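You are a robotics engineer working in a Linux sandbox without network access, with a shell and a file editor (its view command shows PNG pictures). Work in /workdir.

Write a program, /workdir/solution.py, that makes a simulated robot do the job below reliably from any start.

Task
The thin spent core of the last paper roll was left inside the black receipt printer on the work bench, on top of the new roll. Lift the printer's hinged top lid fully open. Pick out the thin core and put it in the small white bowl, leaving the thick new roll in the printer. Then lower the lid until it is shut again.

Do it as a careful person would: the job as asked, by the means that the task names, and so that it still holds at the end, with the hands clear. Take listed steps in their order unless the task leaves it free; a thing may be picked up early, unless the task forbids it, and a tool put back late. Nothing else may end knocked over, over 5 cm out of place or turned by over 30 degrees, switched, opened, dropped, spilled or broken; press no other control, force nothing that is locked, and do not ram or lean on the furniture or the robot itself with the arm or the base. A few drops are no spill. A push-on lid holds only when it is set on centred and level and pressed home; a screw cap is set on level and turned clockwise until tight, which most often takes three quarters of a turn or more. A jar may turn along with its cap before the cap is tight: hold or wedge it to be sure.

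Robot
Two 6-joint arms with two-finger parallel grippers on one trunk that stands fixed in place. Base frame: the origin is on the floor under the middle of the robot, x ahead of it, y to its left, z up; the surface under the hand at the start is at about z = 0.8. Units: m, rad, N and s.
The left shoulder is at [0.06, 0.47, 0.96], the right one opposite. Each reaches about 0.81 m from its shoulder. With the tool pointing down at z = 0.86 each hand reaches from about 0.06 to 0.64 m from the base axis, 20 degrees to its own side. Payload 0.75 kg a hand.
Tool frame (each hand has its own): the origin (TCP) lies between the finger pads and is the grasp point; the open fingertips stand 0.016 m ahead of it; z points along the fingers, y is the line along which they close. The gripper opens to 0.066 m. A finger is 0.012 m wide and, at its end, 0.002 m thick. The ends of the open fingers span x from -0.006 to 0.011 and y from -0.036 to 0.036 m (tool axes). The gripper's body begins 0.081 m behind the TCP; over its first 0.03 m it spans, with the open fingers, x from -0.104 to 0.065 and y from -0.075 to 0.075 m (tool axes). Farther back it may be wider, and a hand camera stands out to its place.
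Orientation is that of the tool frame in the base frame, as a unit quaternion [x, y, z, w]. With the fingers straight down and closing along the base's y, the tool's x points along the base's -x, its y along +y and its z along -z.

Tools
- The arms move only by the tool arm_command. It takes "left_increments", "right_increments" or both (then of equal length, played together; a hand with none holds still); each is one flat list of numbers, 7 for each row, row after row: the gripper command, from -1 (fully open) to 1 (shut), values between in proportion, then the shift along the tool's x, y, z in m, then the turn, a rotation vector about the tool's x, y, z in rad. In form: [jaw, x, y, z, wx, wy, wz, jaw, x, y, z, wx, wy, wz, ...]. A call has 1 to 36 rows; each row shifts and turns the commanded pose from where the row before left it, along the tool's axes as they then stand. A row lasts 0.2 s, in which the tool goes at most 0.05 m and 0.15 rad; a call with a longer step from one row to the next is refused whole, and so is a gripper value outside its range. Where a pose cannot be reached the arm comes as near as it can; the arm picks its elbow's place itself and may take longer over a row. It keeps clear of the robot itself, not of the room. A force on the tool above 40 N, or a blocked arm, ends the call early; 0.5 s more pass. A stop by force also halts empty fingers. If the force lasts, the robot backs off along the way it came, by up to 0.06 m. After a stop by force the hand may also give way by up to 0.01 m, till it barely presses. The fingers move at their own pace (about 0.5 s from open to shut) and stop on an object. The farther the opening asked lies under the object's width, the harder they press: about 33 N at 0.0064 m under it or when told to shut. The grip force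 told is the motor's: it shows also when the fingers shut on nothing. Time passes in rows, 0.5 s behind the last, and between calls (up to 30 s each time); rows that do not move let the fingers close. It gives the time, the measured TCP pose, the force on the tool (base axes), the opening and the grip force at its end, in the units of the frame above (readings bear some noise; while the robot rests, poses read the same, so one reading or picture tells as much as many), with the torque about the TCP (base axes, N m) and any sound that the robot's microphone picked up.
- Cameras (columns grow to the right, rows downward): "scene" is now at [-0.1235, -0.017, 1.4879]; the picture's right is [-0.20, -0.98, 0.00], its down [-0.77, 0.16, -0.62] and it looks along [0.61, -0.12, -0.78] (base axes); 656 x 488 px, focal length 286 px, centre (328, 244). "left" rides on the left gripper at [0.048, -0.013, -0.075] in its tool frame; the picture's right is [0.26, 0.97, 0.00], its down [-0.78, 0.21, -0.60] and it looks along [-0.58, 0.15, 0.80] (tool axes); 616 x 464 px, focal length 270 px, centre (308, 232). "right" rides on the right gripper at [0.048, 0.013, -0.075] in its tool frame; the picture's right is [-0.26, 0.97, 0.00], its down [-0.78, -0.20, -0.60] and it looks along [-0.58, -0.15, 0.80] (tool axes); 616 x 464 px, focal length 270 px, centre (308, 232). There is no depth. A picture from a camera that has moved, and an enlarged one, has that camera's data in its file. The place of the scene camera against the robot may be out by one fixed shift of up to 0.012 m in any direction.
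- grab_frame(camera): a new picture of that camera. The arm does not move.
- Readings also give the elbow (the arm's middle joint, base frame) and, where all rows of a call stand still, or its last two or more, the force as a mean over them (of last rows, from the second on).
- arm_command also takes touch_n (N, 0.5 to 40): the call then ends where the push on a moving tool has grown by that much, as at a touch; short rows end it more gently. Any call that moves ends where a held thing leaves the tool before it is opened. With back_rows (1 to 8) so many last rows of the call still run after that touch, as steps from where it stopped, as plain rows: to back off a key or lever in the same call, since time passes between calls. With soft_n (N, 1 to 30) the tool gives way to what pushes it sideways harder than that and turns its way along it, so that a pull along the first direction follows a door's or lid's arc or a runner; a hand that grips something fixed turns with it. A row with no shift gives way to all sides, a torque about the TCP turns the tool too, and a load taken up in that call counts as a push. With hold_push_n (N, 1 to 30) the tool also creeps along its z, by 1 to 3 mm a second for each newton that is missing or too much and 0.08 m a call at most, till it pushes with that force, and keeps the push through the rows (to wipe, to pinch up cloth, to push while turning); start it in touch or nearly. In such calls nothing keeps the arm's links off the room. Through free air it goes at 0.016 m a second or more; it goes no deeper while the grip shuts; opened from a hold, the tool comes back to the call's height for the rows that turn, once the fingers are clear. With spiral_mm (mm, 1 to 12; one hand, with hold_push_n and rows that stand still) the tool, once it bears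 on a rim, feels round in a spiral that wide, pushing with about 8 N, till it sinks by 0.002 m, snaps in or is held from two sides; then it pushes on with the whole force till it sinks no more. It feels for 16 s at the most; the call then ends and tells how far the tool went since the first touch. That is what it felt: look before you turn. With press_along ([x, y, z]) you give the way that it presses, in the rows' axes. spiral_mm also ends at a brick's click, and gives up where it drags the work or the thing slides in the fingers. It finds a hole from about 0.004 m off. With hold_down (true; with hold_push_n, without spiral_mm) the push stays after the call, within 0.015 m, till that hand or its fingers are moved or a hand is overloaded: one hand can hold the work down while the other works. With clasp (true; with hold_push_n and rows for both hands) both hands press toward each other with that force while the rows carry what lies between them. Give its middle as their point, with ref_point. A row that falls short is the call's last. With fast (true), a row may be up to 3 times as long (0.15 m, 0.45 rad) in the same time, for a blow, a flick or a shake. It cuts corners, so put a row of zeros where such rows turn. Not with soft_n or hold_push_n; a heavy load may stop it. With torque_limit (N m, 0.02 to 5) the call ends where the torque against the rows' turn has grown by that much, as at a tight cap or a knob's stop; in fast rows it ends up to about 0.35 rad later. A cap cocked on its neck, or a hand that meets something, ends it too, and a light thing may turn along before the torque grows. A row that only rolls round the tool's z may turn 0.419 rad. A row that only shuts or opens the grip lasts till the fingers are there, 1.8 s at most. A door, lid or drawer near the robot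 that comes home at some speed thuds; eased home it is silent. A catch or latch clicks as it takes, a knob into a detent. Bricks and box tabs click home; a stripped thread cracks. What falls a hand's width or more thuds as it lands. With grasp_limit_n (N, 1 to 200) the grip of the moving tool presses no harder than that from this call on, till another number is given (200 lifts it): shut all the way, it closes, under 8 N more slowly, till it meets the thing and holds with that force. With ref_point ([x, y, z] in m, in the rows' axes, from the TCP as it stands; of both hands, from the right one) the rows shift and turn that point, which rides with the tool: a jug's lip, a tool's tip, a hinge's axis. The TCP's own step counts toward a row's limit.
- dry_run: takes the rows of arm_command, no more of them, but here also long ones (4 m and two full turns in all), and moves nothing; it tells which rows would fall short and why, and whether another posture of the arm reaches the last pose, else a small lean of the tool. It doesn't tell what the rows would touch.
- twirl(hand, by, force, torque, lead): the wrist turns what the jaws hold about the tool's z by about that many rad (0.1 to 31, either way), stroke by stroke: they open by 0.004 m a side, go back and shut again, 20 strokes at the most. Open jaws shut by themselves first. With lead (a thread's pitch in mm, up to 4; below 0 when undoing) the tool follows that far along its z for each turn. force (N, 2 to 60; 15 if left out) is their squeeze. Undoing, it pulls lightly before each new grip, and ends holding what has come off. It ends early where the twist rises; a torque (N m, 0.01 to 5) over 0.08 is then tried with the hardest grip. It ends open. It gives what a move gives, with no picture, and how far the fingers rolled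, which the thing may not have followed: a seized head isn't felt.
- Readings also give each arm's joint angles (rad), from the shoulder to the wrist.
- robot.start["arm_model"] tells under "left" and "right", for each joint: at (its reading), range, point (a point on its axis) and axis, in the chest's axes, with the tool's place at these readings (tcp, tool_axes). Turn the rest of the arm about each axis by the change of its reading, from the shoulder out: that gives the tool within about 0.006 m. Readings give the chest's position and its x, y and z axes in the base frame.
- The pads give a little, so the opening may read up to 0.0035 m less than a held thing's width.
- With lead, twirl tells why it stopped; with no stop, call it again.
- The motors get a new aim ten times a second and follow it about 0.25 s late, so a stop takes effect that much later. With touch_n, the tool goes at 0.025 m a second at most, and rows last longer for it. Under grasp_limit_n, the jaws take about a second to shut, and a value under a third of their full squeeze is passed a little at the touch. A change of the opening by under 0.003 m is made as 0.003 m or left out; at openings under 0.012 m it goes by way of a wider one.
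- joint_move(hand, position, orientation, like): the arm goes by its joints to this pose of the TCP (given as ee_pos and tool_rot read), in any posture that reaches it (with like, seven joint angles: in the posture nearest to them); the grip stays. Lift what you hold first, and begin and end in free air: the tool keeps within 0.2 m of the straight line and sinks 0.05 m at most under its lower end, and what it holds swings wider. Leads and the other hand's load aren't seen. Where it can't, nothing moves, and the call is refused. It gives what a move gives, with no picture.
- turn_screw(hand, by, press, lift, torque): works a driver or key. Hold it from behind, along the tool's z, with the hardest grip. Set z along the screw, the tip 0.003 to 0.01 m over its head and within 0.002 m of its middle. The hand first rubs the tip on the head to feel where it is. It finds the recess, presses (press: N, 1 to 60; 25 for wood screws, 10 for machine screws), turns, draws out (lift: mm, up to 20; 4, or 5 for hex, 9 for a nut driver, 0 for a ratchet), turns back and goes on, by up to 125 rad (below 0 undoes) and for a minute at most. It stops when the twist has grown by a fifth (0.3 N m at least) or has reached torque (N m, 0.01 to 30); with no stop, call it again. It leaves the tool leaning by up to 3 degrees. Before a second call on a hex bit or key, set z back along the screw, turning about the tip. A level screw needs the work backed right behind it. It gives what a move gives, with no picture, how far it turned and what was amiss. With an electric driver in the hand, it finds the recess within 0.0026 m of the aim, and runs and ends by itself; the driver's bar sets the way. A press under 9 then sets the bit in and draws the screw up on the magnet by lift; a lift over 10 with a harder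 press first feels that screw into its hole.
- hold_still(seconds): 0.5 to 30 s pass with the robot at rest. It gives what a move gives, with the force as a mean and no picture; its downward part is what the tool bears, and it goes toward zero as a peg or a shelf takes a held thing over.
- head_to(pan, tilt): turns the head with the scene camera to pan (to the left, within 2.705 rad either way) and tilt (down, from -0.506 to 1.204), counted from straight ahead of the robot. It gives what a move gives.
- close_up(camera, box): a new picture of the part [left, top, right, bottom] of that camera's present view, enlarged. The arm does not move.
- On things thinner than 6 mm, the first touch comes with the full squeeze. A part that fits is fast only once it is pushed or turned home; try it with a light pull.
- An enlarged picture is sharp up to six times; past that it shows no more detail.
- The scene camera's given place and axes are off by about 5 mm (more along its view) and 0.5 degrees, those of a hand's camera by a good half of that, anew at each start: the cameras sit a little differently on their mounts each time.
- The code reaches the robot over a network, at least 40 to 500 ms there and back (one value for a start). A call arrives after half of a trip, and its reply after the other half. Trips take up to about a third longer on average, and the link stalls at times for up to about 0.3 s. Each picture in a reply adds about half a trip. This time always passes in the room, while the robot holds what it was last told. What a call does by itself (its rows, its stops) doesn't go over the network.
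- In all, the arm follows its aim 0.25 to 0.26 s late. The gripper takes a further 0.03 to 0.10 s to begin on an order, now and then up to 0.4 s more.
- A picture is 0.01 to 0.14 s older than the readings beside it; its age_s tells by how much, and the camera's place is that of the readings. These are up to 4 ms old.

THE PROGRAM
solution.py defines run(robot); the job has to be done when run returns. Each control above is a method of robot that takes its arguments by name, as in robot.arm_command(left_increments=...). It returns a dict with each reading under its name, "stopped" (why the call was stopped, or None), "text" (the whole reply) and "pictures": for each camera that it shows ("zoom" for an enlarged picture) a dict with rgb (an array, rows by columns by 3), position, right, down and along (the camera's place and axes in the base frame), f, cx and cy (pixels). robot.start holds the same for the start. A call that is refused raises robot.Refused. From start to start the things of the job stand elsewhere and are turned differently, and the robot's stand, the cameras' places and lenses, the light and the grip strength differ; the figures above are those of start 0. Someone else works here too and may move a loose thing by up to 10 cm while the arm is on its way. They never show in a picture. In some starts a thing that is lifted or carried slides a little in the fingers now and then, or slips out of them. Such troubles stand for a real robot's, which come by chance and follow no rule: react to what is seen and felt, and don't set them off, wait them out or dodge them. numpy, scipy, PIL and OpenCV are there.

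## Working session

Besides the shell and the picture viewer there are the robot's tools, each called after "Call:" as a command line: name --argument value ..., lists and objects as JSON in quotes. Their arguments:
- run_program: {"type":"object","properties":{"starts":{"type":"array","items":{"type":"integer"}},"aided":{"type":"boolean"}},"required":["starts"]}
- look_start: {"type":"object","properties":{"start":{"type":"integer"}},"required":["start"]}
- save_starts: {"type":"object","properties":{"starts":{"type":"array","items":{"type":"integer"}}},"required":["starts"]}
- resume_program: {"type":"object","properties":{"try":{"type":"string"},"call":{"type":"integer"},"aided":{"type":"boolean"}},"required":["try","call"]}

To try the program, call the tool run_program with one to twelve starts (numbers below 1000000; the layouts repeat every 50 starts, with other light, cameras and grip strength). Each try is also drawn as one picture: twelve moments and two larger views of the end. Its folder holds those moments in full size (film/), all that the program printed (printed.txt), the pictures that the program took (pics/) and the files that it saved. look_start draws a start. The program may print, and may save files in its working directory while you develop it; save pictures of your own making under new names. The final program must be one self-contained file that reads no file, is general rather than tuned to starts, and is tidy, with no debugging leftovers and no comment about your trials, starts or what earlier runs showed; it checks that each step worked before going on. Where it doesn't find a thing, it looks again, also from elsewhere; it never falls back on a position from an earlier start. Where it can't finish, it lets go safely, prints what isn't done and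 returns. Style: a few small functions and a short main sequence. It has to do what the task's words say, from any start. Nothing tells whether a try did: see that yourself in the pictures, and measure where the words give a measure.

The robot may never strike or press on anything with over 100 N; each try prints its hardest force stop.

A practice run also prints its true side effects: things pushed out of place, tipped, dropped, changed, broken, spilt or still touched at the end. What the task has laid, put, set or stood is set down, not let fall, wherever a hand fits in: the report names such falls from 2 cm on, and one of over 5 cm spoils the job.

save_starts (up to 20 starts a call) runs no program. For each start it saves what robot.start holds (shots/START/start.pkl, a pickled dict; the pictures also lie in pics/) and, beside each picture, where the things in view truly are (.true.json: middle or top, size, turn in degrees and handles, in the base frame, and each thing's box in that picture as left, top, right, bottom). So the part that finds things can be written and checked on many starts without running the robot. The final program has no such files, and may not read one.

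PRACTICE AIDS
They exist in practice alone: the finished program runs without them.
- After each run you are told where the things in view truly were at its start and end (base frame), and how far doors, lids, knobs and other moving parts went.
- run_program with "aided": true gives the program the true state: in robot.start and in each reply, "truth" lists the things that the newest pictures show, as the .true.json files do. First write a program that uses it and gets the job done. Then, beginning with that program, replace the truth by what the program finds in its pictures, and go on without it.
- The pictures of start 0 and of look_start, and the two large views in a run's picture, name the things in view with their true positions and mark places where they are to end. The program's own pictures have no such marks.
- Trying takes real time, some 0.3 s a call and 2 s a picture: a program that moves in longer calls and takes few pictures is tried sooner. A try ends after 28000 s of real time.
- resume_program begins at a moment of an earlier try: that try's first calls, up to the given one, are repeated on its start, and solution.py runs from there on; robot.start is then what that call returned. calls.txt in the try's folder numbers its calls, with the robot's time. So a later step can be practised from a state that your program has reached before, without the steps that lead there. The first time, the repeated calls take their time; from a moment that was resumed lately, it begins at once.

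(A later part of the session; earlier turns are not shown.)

Call:
run_program --starts '[1004,1056,1108,1161,1215,1268,1320,1374,1427,1482,1539,1593]'

```text
start 1004: the program ran to its end; ended at 200 s after 110 calls; force stops 0; side effects: none; picture: runs/048_start1004/film.png
truly, at the start (base frame, m): receipt printer paper lid middle [0.474, 0.15, 0.912], turned to -0.0 degrees (shut 0.0, open 95.0); spent roll core middle [0.4, 0.15, 0.94], turned -90.0 degrees; small bowl middle [0.399, -0.021, 0.821], turned 82.0 degrees; receipt printer middle [0.45, 0.15, 0.861], turned -90.0 degrees; leather strap middle [0.515, -0.55, 0.802], turned -92.0 degrees; corded bracelet middle [0.55, -0.34, 0.808], turned -90.0 degrees
truly, at the end (base frame, m): receipt printer paper lid middle [0.476, 0.152, 0.912], turned to -0.0 degrees (shut 0.0, open 95.0); spent roll core middle [0.4, -0.022, 0.828], turned -91.0 degrees; small bowl middle [0.399, -0.021, 0.821], turned 82.0 degrees; ribbon bracelet middle [0.525, 0.39, 0.811], turned -90.0 degrees; sponge middle [0.55, 0.55, 0.816]; leather strap middle [0.515, -0.55, 0.802], turned -92.0 degrees; corded bracelet middle [0.55, -0.34, 0.808], turned -90.0 degrees; receipt printer middle [0.453, 0.152, 0.861], turned -92.0 degrees; leather strap middle [0.57, -0.53, 0.802], turned -90.0 degrees; box lid middle [0.642, 0.36, 0.832], turned -86.0 degrees
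truly, parts that move: receipt printer paper lid turns from 0 (shut) to 95 (open) degrees: -0 at the start, -0 to 95 on the way, -0 at the end; press ram slides from 0 (shut) to 30 (open) mm: 0 at the start, 0 to 0 on the way, 0 at the end; burnishing wheel turns from 0 (shut) to 360 (open) degrees: -0 at the start, -0 to -0 on the way, -0 at the end; brown fob rivet slides from 0 (shut) to 3 (open) mm: 0 at the start, 0 to 0 on the way, 0 at the end; brown fob key ring turns from -120 (shut) to 120 (open) degrees: -0.1 at the start, -0.1 to -0.1 on the way, -0.1 at the end; teal fob rivet slides from 0 (shut) to 3 (open) mm: 0 at the start, 0 to 0 on the way, 0 at the end; teal fob key ring turns from -120 (shut) to 120 (open) degrees: -0.1 at the start, -0.1 to -0.1 on the way, -0.1 at the end
Done: the core is in the bowl and the lid is shut.

start 1056: the program ran to its end; ended at 233 s after 159 calls; force stops 0; side effects: none; picture: runs/048_start1056/film.png
truly, at the start (base frame, m): receipt printer paper lid middle [0.474, 0.15, 0.912], turned to -0.0 degrees (shut 0.0, open 95.0); spent roll core middle [0.4, 0.15, 0.94], turned -90.0 degrees; small bowl middle [0.256, -0.139, 0.821], turned 2.0 degrees; receipt printer middle [0.45, 0.15, 0.861], turned -90.0 degrees; leather strap middle [0.515, -0.55, 0.802], turned -92.0 degrees
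truly, at the end (base frame, m): receipt printer paper lid middle [0.474, 0.151, 0.912], turned to -0.0 degrees (shut 0.0, open 95.0); spent roll core middle [0.256, -0.138, 0.828], turned 89.0 degrees; small bowl middle [0.256, -0.139, 0.821], turned 2.0 degrees; ribbon bracelet middle [0.525, 0.39, 0.811], turned -90.0 degrees; leather strap middle [0.515, -0.55, 0.802], turned -92.0 degrees; sponge middle [0.55, 0.55, 0.816]; corded bracelet middle [0.55, -0.34, 0.808], turned -90.0 degrees; receipt printer middle [0.45, 0.151, 0.861], turned -90.0 degrees; leather strap middle [0.57, -0.53, 0.802], turned -90.0 degrees
truly, parts that move: receipt printer paper lid turns from 0 (shut) to 95 (open) degrees: -0 at the start, -0 to 95 on the way, -0 at the end; brown fob key ring turns from -120 (shut) to 120 (open) degrees: -0.1 at the start, -0.1 to -0.1 on the way, -0.1 at the end; teal fob key ring turns from -120 (shut) to 120 (open) degrees: -0.1 at the start, -0.1 to -0.1 on the way, -0.1 at the end; teal fob rivet slides from 0 (shut) to 3 (open) mm: 0 at the start, 0 to 0 on the way, 0 at the end; burnishing wheel turns from 0 (shut) to 360 (open) degrees: -0 at the start, -0 to -0 on the way, -0 at the end; burnisher switch turns from 0 (shut) to 60 (open) degrees: 0 at the start, 0 to 0 on the way, 0 at the end; tool drawer slides from 0 (shut) to 320 (open) mm: 0 at the start, 0 to 0 on the way, 0 at the end; press ram slides from 0 (shut) to 30 (open) mm: 0 at the start, 0 to 0 on the way, 0 at the end
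Done: the core is in the bowl and the lid is shut.

start 1108: the program ran to its end; ended at 183 s after 114 calls; force stops 0; side effects: none; picture: runs/048_start1108/film.png
truly, at the start (base frame, m): receipt printer paper lid middle [0.474, 0.1, 0.912], turned to -0.0 degrees (shut 0.0, open 95.0); spent roll core middle [0.4, 0.1, 0.94], turned -90.0 degrees; small bowl middle [0.392, -0.131, 0.821], turned -54.0 degrees; receipt printer middle [0.45, 0.1, 0.861], turned -90.0 degrees; care card middle [0.535, -0.072, 0.801], turned -90.0 degrees; ribbon bracelet middle [0.525, 0.34, 0.811], turned -90.0 degrees; receipt printer cord middle [0.59, 0.076, 0.836]
truly, at the end (base frame, m): receipt printer paper lid middle [0.474, 0.103, 0.912], turned to -0.0 degrees (shut 0.0, open 95.0); spent roll core middle [0.39, -0.129, 0.828], turned -88.0 degrees; small bowl middle [0.392, -0.131, 0.821], turned -54.0 degrees; corded bracelet middle [0.55, -0.39, 0.808], turned -90.0 degrees; ribbon bracelet middle [0.525, 0.34, 0.811], turned -90.0 degrees; sponge middle [0.55, 0.5, 0.816]; leather strap middle [0.515, -0.6, 0.802], turned -92.0 degrees; leather strap middle [0.57, -0.58, 0.802], turned -90.0 degrees; receipt printer middle [0.45, 0.103, 0.861], turned -90.0 degrees; press lever middle [0.749, -0.414, 1.098], turned to -0.0 degrees (shut 0.0, open 63.0); leather key fob middle [0.55, -0.209, 0.803], turned -90.0 degrees; ribbon bracelet middle [0.625, -0.3, 0.812], turned -90.0 degrees; brown fob rivet middle [0.55, -0.195, 0.81], slid to 0.0 (shut 0.0, open 0.003)
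truly, parts that move: receipt printer paper lid turns from 0 (shut) to 95 (open) degrees: -0 at the start, -0 to 95 on the way, -0 at the end; press ram slides from 0 (shut) to 30 (open) mm: 0 at the start, 0 to 0 on the way, 0 at the end; burnishing wheel turns from 0 (shut) to 360 (open) degrees: -0 at the start, -0 to -0 on the way, -0 at the end; brown fob rivet slides from 0 (shut) to 3 (open) mm: 0 at the start, 0 to 0 on the way, 0 at the end; brown fob key ring turns from -120 (shut) to 120 (open) degrees: -0.1 at the start, -0.1 to -0.1 on the way, -0.1 at the end; teal fob rivet slides from 0 (shut) to 3 (open) mm: 0 at the start, 0 to 0 on the way, 0 at the end; teal fob key ring turns from -120 (shut) to 120 (open) degrees: -0.1 at the start, -0.1 to -0.1 on the way, -0.1 at the end; press lever turns from 0 (shut) to 63 (open) degrees: -0 at the start, -0 to -0 on the way, -0 at the end
Done: the core is in the bowl and the lid is shut.

start 1161: the program ran to its end; ended at 232 s after 159 calls; force stops 0; side effects: none; picture: runs/048_start1161/film.png
truly, at the start (base frame, m): receipt printer paper lid middle [0.474, 0.15, 0.912], turned to -0.0 degrees (shut 0.0, open 95.0); spent roll core middle [0.4, 0.15, 0.94], turned -90.0 degrees; small bowl middle [0.407, -0.217, 0.821], turned 75.0 degrees; receipt printer middle [0.45, 0.15, 0.861], turned -90.0 degrees; receipt printer cord middle [0.59, 0.126, 0.836]; care card middle [0.535, -0.022, 0.801], turned -90.0 degrees
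truly, at the end (base frame, m): receipt printer paper lid middle [0.475, 0.151, 0.912], turned to -0.0 degrees (shut 0.0, open 95.0); spent roll core middle [0.408, -0.217, 0.828], turned 88.0 degrees; small bowl middle [0.407, -0.217, 0.821], turned 75.0 degrees; ribbon bracelet middle [0.525, 0.39, 0.811], turned -90.0 degrees; leather strap middle [0.515, -0.55, 0.802], turned -92.0 degrees; receipt printer middle [0.452, 0.151, 0.861], turned -91.0 degrees; sponge middle [0.55, 0.55, 0.816]; corded bracelet middle [0.55, -0.34, 0.808], turned -90.0 degrees; leather strap middle [0.57, -0.53, 0.802], turned -90.0 degrees; box lid middle [0.642, 0.36, 0.832], turned -86.0 degrees
truly, parts that move: receipt printer paper lid turns from 0 (shut) to 95 (open) degrees: -0 at the start, -0 to 95 on the way, -0 at the end; brown fob key ring turns from -120 (shut) to 120 (open) degrees: -0.1 at the start, -0.1 to -0.1 on the way, -0.1 at the end; teal fob key ring turns from -120 (shut) to 120 (open) degrees: -0.1 at the start, -0.1 to -0.1 on the way, -0.1 at the end; teal fob rivet slides from 0 (shut) to 3 (open) mm: 0 at the start, 0 to 0 on the way, 0 at the end; tool drawer slides from 0 (shut) to 320 (open) mm: 0 at the start, 0 to 0 on the way, 0 at the end; burnisher switch turns from 0 (shut) to 60 (open) degrees: 0 at the start, 0 to 0 on the way, 0 at the end; burnishing wheel turns from 0 (shut) to 360 (open) degrees: -0 at the start, -0 to -0 on the way, -0 at the end; brown fob rivet slides from 0 (shut) to 3 (open) mm: 0 at the start, 0 to 0 on the way, 0 at the end
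Done: the core is in the bowl and the lid is shut.

start 1215: the program ran to its end; ended at 171 s after 113 calls; force stops 0; side effects: none; picture: runs/048_start1215/film.png
truly, at the start (base frame, m): receipt printer paper lid middle [0.474, 0.15, 0.912], turned to -0.0 degrees (shut 0.0, open 95.0); spent roll core middle [0.4, 0.15, 0.94], turned -90.0 degrees; small bowl middle [0.387, -0.234, 0.821], turned -59.0 degrees; receipt printer middle [0.45, 0.15, 0.861], turned -90.0 degrees; care card middle [0.535, -0.022, 0.801], turned -90.0 degrees
truly, at the end (base frame, m): receipt printer paper lid middle [0.476, 0.149, 0.912], turned to -0.0 degrees (shut 0.0, open 95.0); spent roll core middle [0.387, -0.235, 0.828], turned -90.0 degrees; small bowl middle [0.387, -0.234, 0.821], turned -59.0 degrees; ribbon bracelet middle [0.525, 0.39, 0.811], turned -90.0 degrees; leather strap middle [0.515, -0.55, 0.802], turned -92.0 degrees; corded bracelet middle [0.55, -0.34, 0.808], turned -90.0 degrees; sponge middle [0.55, 0.55, 0.816]; receipt printer middle [0.452, 0.149, 0.861], turned -90.0 degrees; leather strap middle [0.57, -0.53, 0.802], turned -90.0 degrees; box lid middle [0.642, 0.36, 0.832], turned -86.0 degrees
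truly, parts that move: receipt printer paper lid turns from 0 (shut) to 95 (open) degrees: -0 at the start, -0 to 95 on the way, -0 at the end; burnisher switch turns from 0 (shut) to 60 (open) degrees: 0 at the start, 0 to 0 on the way, 0 at the end; burnishing wheel turns from 0 (shut) to 360 (open) degrees: -0 at the start, -0 to -0 on the way, -0 at the end; brown fob rivet slides from 0 (shut) to 3 (open) mm: 0 at the start, 0 to 0 on the way, 0 at the end; brown fob key ring turns from -120 (shut) to 120 (open) degrees: -0.1 at the start, -0.1 to -0.1 on the way, -0.1 at the end; press ram slides from 0 (shut) to 30 (open) mm: 0 at the start, 0 to 0 on the way, 0 at the end; teal fob rivet slides from 0 (shut) to 3 (open) mm: 0 at the start, 0 to 0 on the way, 0 at the end; teal fob key ring turns from -120 (shut) to 120 (open) degrees: -0.1 at the start, -0.1 to -0.1 on the way, -0.1 at the end
Done: the core is in the bowl and the lid is shut.

start 1268: the program ran to its end; ended at 181 s after 111 calls; force stops 0; side effects: none; picture: runs/048_start1268/film.png
truly, at the start (base frame, m): receipt printer paper lid middle [0.474, 0.1, 0.912], turned to -0.0 degrees (shut 0.0, open 95.0); spent roll core middle [0.4, 0.1, 0.94], turned -90.0 degrees; small bowl middle [0.352, -0.172, 0.821], turned 3.0 degrees; receipt printer middle [0.45, 0.1, 0.861], turned -90.0 degrees; receipt printer cord middle [0.59, 0.076, 0.836]; ribbon bracelet middle [0.525, 0.34, 0.811], turned -90.0 degrees; care card middle [0.535, -0.072, 0.801], turned -90.0 degrees
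truly, at the end (base frame, m): receipt printer paper lid middle [0.474, 0.098, 0.912], turned to -0.0 degrees (shut 0.0, open 95.0); spent roll core middle [0.352, -0.17, 0.828], turned -89.0 degrees; small bowl middle [0.352, -0.172, 0.821], turned 3.0 degrees; sponge middle [0.55, 0.5, 0.816]; ribbon bracelet middle [0.525, 0.34, 0.811], turned -90.0 degrees; corded bracelet middle [0.55, -0.39, 0.808], turned -90.0 degrees; leather strap middle [0.515, -0.6, 0.802], turned -92.0 degrees; leather strap middle [0.57, -0.58, 0.802], turned -90.0 degrees; press lever middle [0.749, -0.414, 1.098], turned to -0.0 degrees (shut 0.0, open 63.0); receipt printer middle [0.451, 0.098, 0.861], turned -90.0 degrees
truly, parts that move: receipt printer paper lid turns from 0 (shut) to 95 (open) degrees: -0 at the start, -0 to 95 on the way, -0 at the end; burnishing wheel turns from 0 (shut) to 360 (open) degrees: -0 at the start, -0 to -0 on the way, -0 at the end; press ram slides from 0 (shut) to 30 (open) mm: 0 at the start, 0 to 0 on the way, 0 at the end; tool drawer slides from 0 (shut) to 320 (open) mm: 0 at the start, 0 to 0 on the way, 0 at the end; burnisher switch turns from 0 (shut) to 60 (open) degrees: 0 at the start, 0 to 0 on the way, 0 at the end; brown fob rivet slides from 0 (shut) to 3 (open) mm: 0 at the start, 0 to 0 on the way, 0 at the end; brown fob key ring turns from -120 (shut) to 120 (open) degrees: -0.1 at the start, -0.1 to -0.1 on the way, -0.1 at the end; teal fob rivet slides from 0 (shut) to 3 (open) mm: 0 at the start, 0 to 0 on the way, 0 at the end
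Done: the core is in the bowl and the lid is shut.

start 1320: the program ran to its end; ended at 161 s after 110 calls; force stops 0; side effects: none; picture: runs/048_start1320/film.png
truly, at the start (base frame, m): receipt printer paper lid middle [0.474, 0.05, 0.912], turned to -0.0 degrees (shut 0.0, open 95.0); spent roll core middle [0.4, 0.05, 0.94], turned -90.0 degrees; small bowl middle [0.355, -0.192, 0.821], turned -14.0 degrees; receipt printer middle [0.45, 0.05, 0.861], turned -90.0 degrees; care card middle [0.535, -0.122, 0.801], turned -90.0 degrees
truly, at the end (base frame, m): receipt printer paper lid middle [0.474, 0.05, 0.912], turned to -0.0 degrees (shut 0.0, open 95.0); spent roll core middle [0.355, -0.191, 0.828], turned -90.0 degrees; small bowl middle [0.355, -0.192, 0.821], turned -14.0 degrees; sponge middle [0.55, 0.45, 0.816]; corded bracelet middle [0.55, -0.44, 0.808], turned -90.0 degrees; ribbon bracelet middle [0.525, 0.29, 0.811], turned -90.0 degrees; leather strap middle [0.515, -0.65, 0.802], turned -92.0 degrees; leather key fob middle [0.55, -0.259, 0.803], turned -90.0 degrees; brown fob rivet middle [0.55, -0.245, 0.81], slid to 0.0 (shut 0.0, open 0.003); leather strap middle [0.57, -0.63, 0.802], turned -90.0 degrees; ribbon bracelet middle [0.625, -0.35, 0.812], turned -90.0 degrees
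truly, parts that move: receipt printer paper lid turns from 0 (shut) to 95 (open) degrees: -0 at the start, -0 to 95 on the way, -0 at the end; brown fob rivet slides from 0 (shut) to 3 (open) mm: 0 at the start, 0 to 0 on the way, 0 at the end; brown fob key ring turns from -120 (shut) to 120 (open) degrees: -0.1 at the start, -0.1 to -0.1 on the way, -0.1 at the end; press ram slides from 0 (shut) to 30 (open) mm: 0 at the start, 0 to 0 on the way, 0 at the end; burnishing wheel turns from 0 (shut) to 360 (open) degrees: -0 at the start, -0 to -0 on the way, -0 at the end; teal fob rivet slides from 0 (shut) to 3 (open) mm: 0 at the start, 0 to 0 on the way, 0 at the end; teal fob key ring turns from -120 (shut) to 120 (open) degrees: -0.1 at the start, -0.1 to -0.1 on the way, -0.1 at the end
Done: the core is in the bowl and the lid is shut.

start 1374: the program ran to its end; ended at 263 s after 148 calls; force stops 0; side effects: none; picture: runs/048_start1374/film.png
truly, at the start (base frame, m): receipt printer paper lid middle [0.524, 0.15, 0.912], turned to -0.0 degrees (shut 0.0, open 95.0); spent roll core middle [0.45, 0.15, 0.94], turned -90.0 degrees; small bowl middle [0.385, -0.056, 0.821], turned -153.0 degrees; receipt printer middle [0.5, 0.15, 0.861], turned -90.0 degrees
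truly, at the end (base frame, m): receipt printer paper lid middle [0.52, 0.149, 0.912], turned to -0.0 degrees (shut 0.0, open 95.0); spent roll core middle [0.384, -0.055, 0.828], turned 88.0 degrees; small bowl middle [0.385, -0.056, 0.821], turned -153.0 degrees; ribbon bracelet middle [0.575, 0.39, 0.811], turned -90.0 degrees; sponge middle [0.6, 0.55, 0.816]; leather strap middle [0.565, -0.55, 0.802], turned -92.0 degrees; receipt printer middle [0.496, 0.149, 0.861], turned -91.0 degrees; corded bracelet middle [0.6, -0.34, 0.808], turned -90.0 degrees
truly, parts that move: receipt printer paper lid turns from 0 (shut) to 95 (open) degrees: -0 at the start, -0 to 95 on the way, -0 at the end; tag drawer slides from 0 (shut) to 320 (open) mm: 0 at the start, 0 to 0 on the way, 0 at the end; brown fob key ring turns from -120 (shut) to 120 (open) degrees: -0.1 at the start, -0.1 to -0.1 on the way, -0.1 at the end; teal fob key ring turns from -120 (shut) to 120 (open) degrees: -0.1 at the start, -0.1 to -0.1 on the way, -0.1 at the end; strap drawer slides from 0 (shut) to 320 (open) mm: 0 at the start, 0 to 0 on the way, 0 at the end; teal fob rivet slides from 0 (shut) to 3 (open) mm: 0 at the start, 0 to 0 on the way, 0 at the end; press ram slides from 0 (shut) to 30 (open) mm: 0 at the start, 0 to 0 on the way, 0 at the end; burnishing wheel turns from 0 (shut) to 360 (open) degrees: -0 at the start, -0 to -0 on the way, -0 at the end
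Done: the core is in the bowl and the lid is shut.

start 1427: the program ran to its end; ended at 182 s after 119 calls; force stops 0; side effects: none; picture: runs/048_start1427/film.png
truly, at the start (base frame, m): receipt printer paper lid middle [0.474, 0.1, 0.912], turned to -0.0 degrees (shut 0.0, open 95.0); spent roll core middle [0.4, 0.1, 0.94], turned -90.0 degrees; small bowl middle [0.42, -0.241, 0.821], turned 174.0 degrees; receipt printer middle [0.45, 0.1, 0.861], turned -90.0 degrees; care card middle [0.535, -0.072, 0.801], turned -90.0 degrees
truly, at the end (base frame, m): receipt printer paper lid middle [0.474, 0.1, 0.912], turned to -0.0 degrees (shut 0.0, open 95.0); spent roll core middle [0.418, -0.239, 0.828], turned -88.0 degrees; small bowl middle [0.42, -0.241, 0.821], turned 174.0 degrees; ribbon bracelet middle [0.525, 0.34, 0.811], turned -90.0 degrees; sponge middle [0.55, 0.5, 0.816]; corded bracelet middle [0.55, -0.39, 0.808], turned -90.0 degrees; leather strap middle [0.515, -0.6, 0.802], turned -92.0 degrees; leather strap middle [0.57, -0.58, 0.802], turned -90.0 degrees; receipt printer middle [0.45, 0.1, 0.861], turned -90.0 degrees; press lever middle [0.749, -0.414, 1.098], turned to -0.0 degrees (shut 0.0, open 63.0)
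truly, parts that move: receipt printer paper lid turns from 0 (shut) to 95 (open) degrees: -0 at the start, -0 to 95 on the way, -0 at the end; tool drawer slides from 0 (shut) to 320 (open) mm: 0 at the start, 0 to 0 on the way, 0 at the end; burnisher switch turns from 0 (shut) to 60 (open) degrees: 0 at the start, 0 to 0 on the way, 0 at the end; burnishing wheel turns from 0 (shut) to 360 (open) degrees: -0 at the start, -0 to -0 on the way, -0 at the end; brown fob rivet slides from 0 (shut) to 3 (open) mm: 0 at the start, 0 to 0 on the way, 0 at the end; brown fob key ring turns from -120 (shut) to 120 (open) degrees: -0.1 at the start, -0.1 to -0.1 on the way, -0.1 at the end; teal fob rivet slides from 0 (shut) to 3 (open) mm: 0 at the start, 0 to 0 on the way, 0 at the end; teal fob key ring turns from -120 (shut) to 120 (open) degrees: -0.1 at the start, -0.1 to -0.1 on the way, -0.1 at the end
Done: the core is in the bowl and the lid is shut.

start 1482: the program ran to its end; ended at 270 s after 160 calls; force stops 0; side effects: none; picture: runs/048_start1482/film.png
truly, at the start (base frame, m): receipt printer paper lid middle [0.524, 0.15, 0.912], turned to -0.0 degrees (shut 0.0, open 95.0); spent roll core middle [0.45, 0.15, 0.94], turned -90.0 degrees; small bowl middle [0.413, -0.19, 0.821], turned -32.0 degrees; receipt printer middle [0.5, 0.15, 0.861], turned -90.0 degrees
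truly, at the end (base frame, m): receipt printer paper lid middle [0.521, 0.151, 0.912], turned to -0.0 degrees (shut 0.0, open 95.0); spent roll core middle [0.413, -0.185, 0.828], turned 92.0 degrees; small bowl middle [0.413, -0.187, 0.821], turned -33.0 degrees; ribbon bracelet middle [0.575, 0.39, 0.811], turned -90.0 degrees; leather strap middle [0.565, -0.55, 0.802], turned -92.0 degrees; sponge middle [0.6, 0.55, 0.816]; receipt printer middle [0.498, 0.151, 0.861], turned -90.0 degrees
truly, parts that move: receipt printer paper lid turns from 0 (shut) to 95 (open) degrees: -0 at the start, -0 to 95 on the way, -0 at the end; tag drawer slides from 0 (shut) to 320 (open) mm: 0 at the start, 0 to 0 on the way, 0 at the end; brown fob key ring turns from -120 (shut) to 120 (open) degrees: -0.1 at the start, -0.1 to -0.1 on the way, -0.1 at the end; teal fob key ring turns from -120 (shut) to 120 (open) degrees: -0.1 at the start, -0.1 to -0.1 on the way, -0.1 at the end; strap drawer slides from 0 (shut) to 320 (open) mm: 0 at the start, 0 to 0 on the way, 0 at the end; brown fob rivet slides from 0 (shut) to 3 (open) mm: 0 at the start, 0 to 0 on the way, 0 at the end; teal fob rivet slides from 0 (shut) to 3 (open) mm: 0 at the start, 0 to 0 on the way, 0 at the end; tool drawer slides from 0 (shut) to 320 (open) mm: 0 at the start, 0 to 0 on the way, 0 at the end
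Done: the core is in the bowl and the lid is shut.

start 1539: the program ran to its end; ended at 182 s after 116 calls; force stops 0; side effects: none; picture: runs/048_start1539/film.png
truly, at the start (base frame, m): receipt printer paper lid middle [0.474, 0.15, 0.912], turned to -0.0 degrees (shut 0.0, open 95.0); spent roll core middle [0.4, 0.15, 0.94], turned -90.0 degrees; small bowl middle [0.429, -0.169, 0.821], turned 130.0 degrees; receipt printer middle [0.45, 0.15, 0.861], turned -90.0 degrees; leather strap middle [0.515, -0.55, 0.802], turned -92.0 degrees; receipt printer cord middle [0.59, 0.126, 0.836]
truly, at the end (base frame, m): receipt printer paper lid middle [0.475, 0.15, 0.912], turned to -0.0 degrees (shut 0.0, open 95.0); spent roll core middle [0.429, -0.169, 0.828], turned -90.0 degrees; small bowl middle [0.429, -0.169, 0.821], turned 130.0 degrees; ribbon bracelet middle [0.525, 0.39, 0.811], turned -90.0 degrees; sponge middle [0.55, 0.55, 0.816]; leather strap middle [0.515, -0.55, 0.802], turned -92.0 degrees; receipt printer middle [0.451, 0.15, 0.861], turned -90.0 degrees; corded bracelet middle [0.55, -0.34, 0.808], turned -90.0 degrees; leather strap middle [0.57, -0.53, 0.802], turned -90.0 degrees; box lid middle [0.642, 0.36, 0.832], turned -86.0 degrees
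truly, parts that move: receipt printer paper lid turns from 0 (shut) to 95 (open) degrees: -0 at the start, -0 to 95 on the way, -0 at the end; tool drawer slides from 0 (shut) to 320 (open) mm: 0 at the start, 0 to 0 on the way, 0 at the end; burnisher switch turns from 0 (shut) to 60 (open) degrees: 0 at the start, 0 to 0 on the way, 0 at the end; burnishing wheel turns from 0 (shut) to 360 (open) degrees: -0 at the start, -0 to -0 on the way, -0 at the end; press ram slides from 0 (shut) to 30 (open) mm: 0 at the start, 0 to 0 on the way, 0 at the end; brown fob rivet slides from 0 (shut) to 3 (open) mm: 0 at the start, 0 to 0 on the way, 0 at the end; brown fob key ring turns from -120 (shut) to 120 (open) degrees: -0.1 at the start, -0.1 to -0.1 on the way, -0.1 at the end; teal fob rivet slides from 0 (shut) to 3 (open) mm: 0 at the start, 0 to 0 on the way, 0 at the end
Done: the core is in the bowl and the lid is shut.

start 1593: the program ran to its end; ended at 158 s after 114 calls; force stops 0; side effects: none; picture: runs/048_start1593/film.png
truly, at the start (base frame, m): receipt printer paper lid middle [0.474, 0.15, 0.912], turned to -0.0 degrees (shut 0.0, open 95.0); spent roll core middle [0.4, 0.15, 0.94], turned -90.0 degrees; small bowl middle [0.258, -0.052, 0.821], turned 86.0 degrees; receipt printer middle [0.45, 0.15, 0.861], turned -90.0 degrees; leather strap middle [0.515, -0.55, 0.802], turned -92.0 degrees; receipt printer cord middle [0.59, 0.126, 0.836]; corded bracelet middle [0.55, -0.34, 0.808], turned -90.0 degrees
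truly, at the end (base frame, m): receipt printer paper lid middle [0.475, 0.151, 0.912], turned to -0.0 degrees (shut 0.0, open 95.0); spent roll core middle [0.259, -0.053, 0.828], turned -92.0 degrees; small bowl middle [0.258, -0.052, 0.821], turned 86.0 degrees; ribbon bracelet middle [0.525, 0.39, 0.811], turned -90.0 degrees; leather strap middle [0.515, -0.55, 0.802], turned -92.0 degrees; sponge middle [0.55, 0.55, 0.816]; corded bracelet middle [0.55, -0.34, 0.808], turned -90.0 degrees; receipt printer middle [0.451, 0.152, 0.861], turned -91.0 degrees; leather strap middle [0.57, -0.53, 0.802], turned -90.0 degrees
truly, parts that move: receipt printer paper lid turns from 0 (shut) to 95 (open) degrees: -0 at the start, -0 to 95 on the way, -0 at the end; press ram slides from 0 (shut) to 30 (open) mm: 0 at the start, 0 to 0 on the way, 0 at the end; burnishing wheel turns from 0 (shut) to 360 (open) degrees: -0 at the start, -0 to -0 on the way, -0 at the end; brown fob rivet slides from 0 (shut) to 3 (open) mm: 0 at the start, 0 to 0 on the way, 0 at the end; brown fob key ring turns from -120 (shut) to 120 (open) degrees: -0.1 at the start, -0.1 to -0.1 on the way, -0.1 at the end; teal fob rivet slides from 0 (shut) to 3 (open) mm: 0 at the start, 0 to 0 on the way, 0 at the end; teal fob key ring turns from -120 (shut) to 120 (open) degrees: -0.1 at the start, -0.1 to -0.1 on the way, -0.1 at the end
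Done: the core is in the bowl and the lid is shut.
```

```bash
cd /workdir; cmp solution.py main_v11.py && md5sum solution.py; grep -nE "open\(|pickle|truth|imwrite|print\(|#" solution.py; python3 -m pyflakes solution.py 2>&1 | head -3; cat runs/04[78]_*/printed.txt | sort | uniq -c
```

```text
8e1eb8146fa17567ae5fb5842f8e22c0  solution.py
16:HINGE = np.array([0.095, 0, 0.102])  # from the middle of the printer's foot, x to its back
23:MATCH = {"black": 0.5, "white": 0.65, "any": 0.63}  # share of an outline that a hand's camera must confirm
92:BOWL_SIDE = ((0, 0.01, 0.022, 0.037, 0.04), (0.027, 0.043, 0.0505, 0.0553, 0.0548))  # heights, radii
94:BOWL_FLOOR = ((0.022, 0.04, 0.0465, 0.051), (0.011, 0.019, 0.028, 0.047))  # radii, heights
327:        self.model["range"][3, 0] = 0.35  # a straighter elbow could turn inside out
649:                print("Trying again:", trouble)
725:    print("Not done: " + ", ".join(undone) if undone else "Done: the core is in the bowl and the lid is shut.")
python3.13: No module named pyflakes
     24 Done: the core is in the bowl and the lid is shut.
```

View /workdir/runs/048_start1482/film.png

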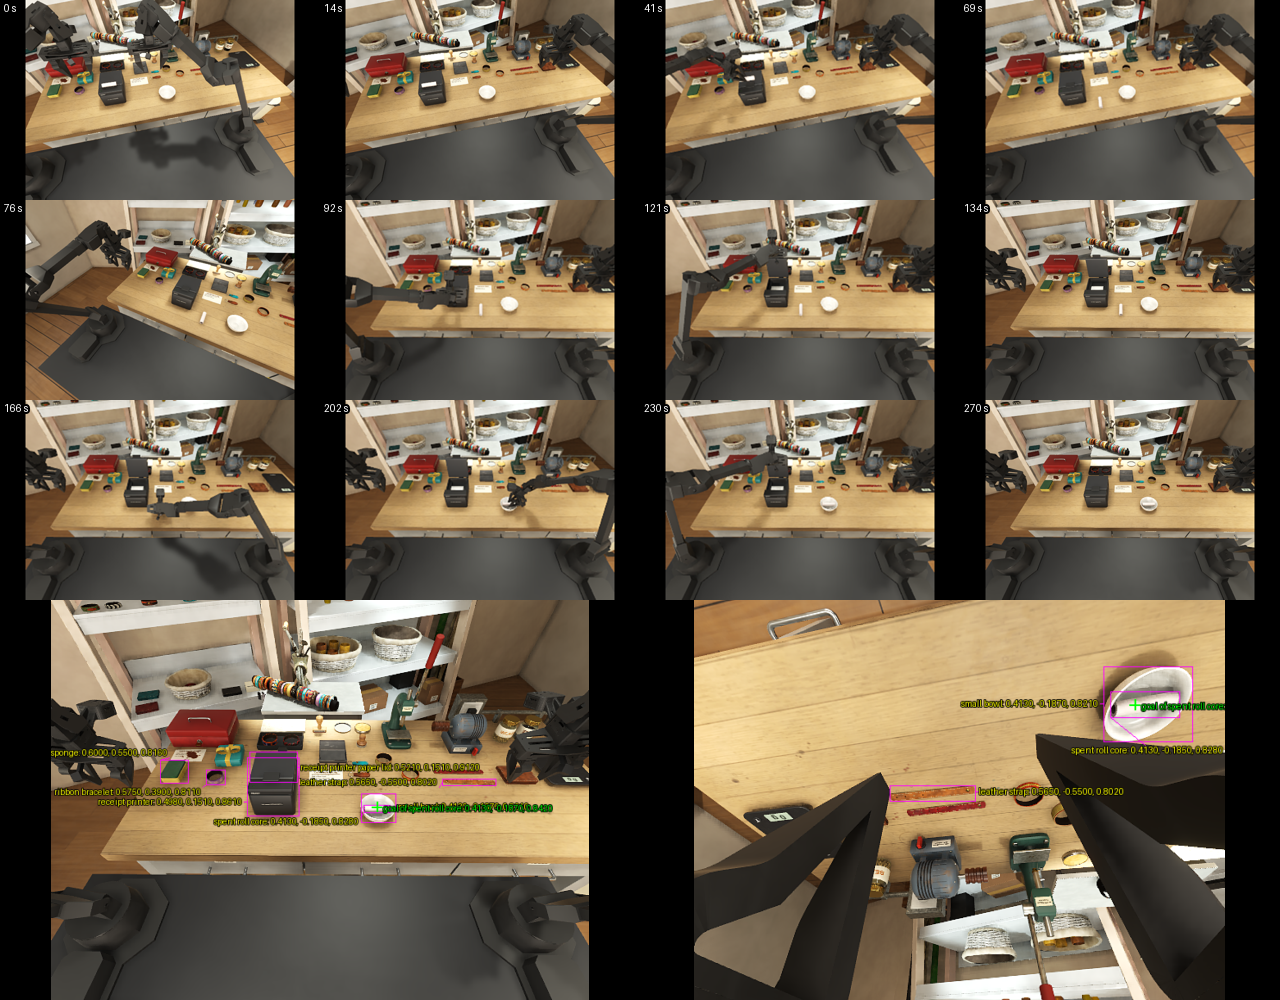

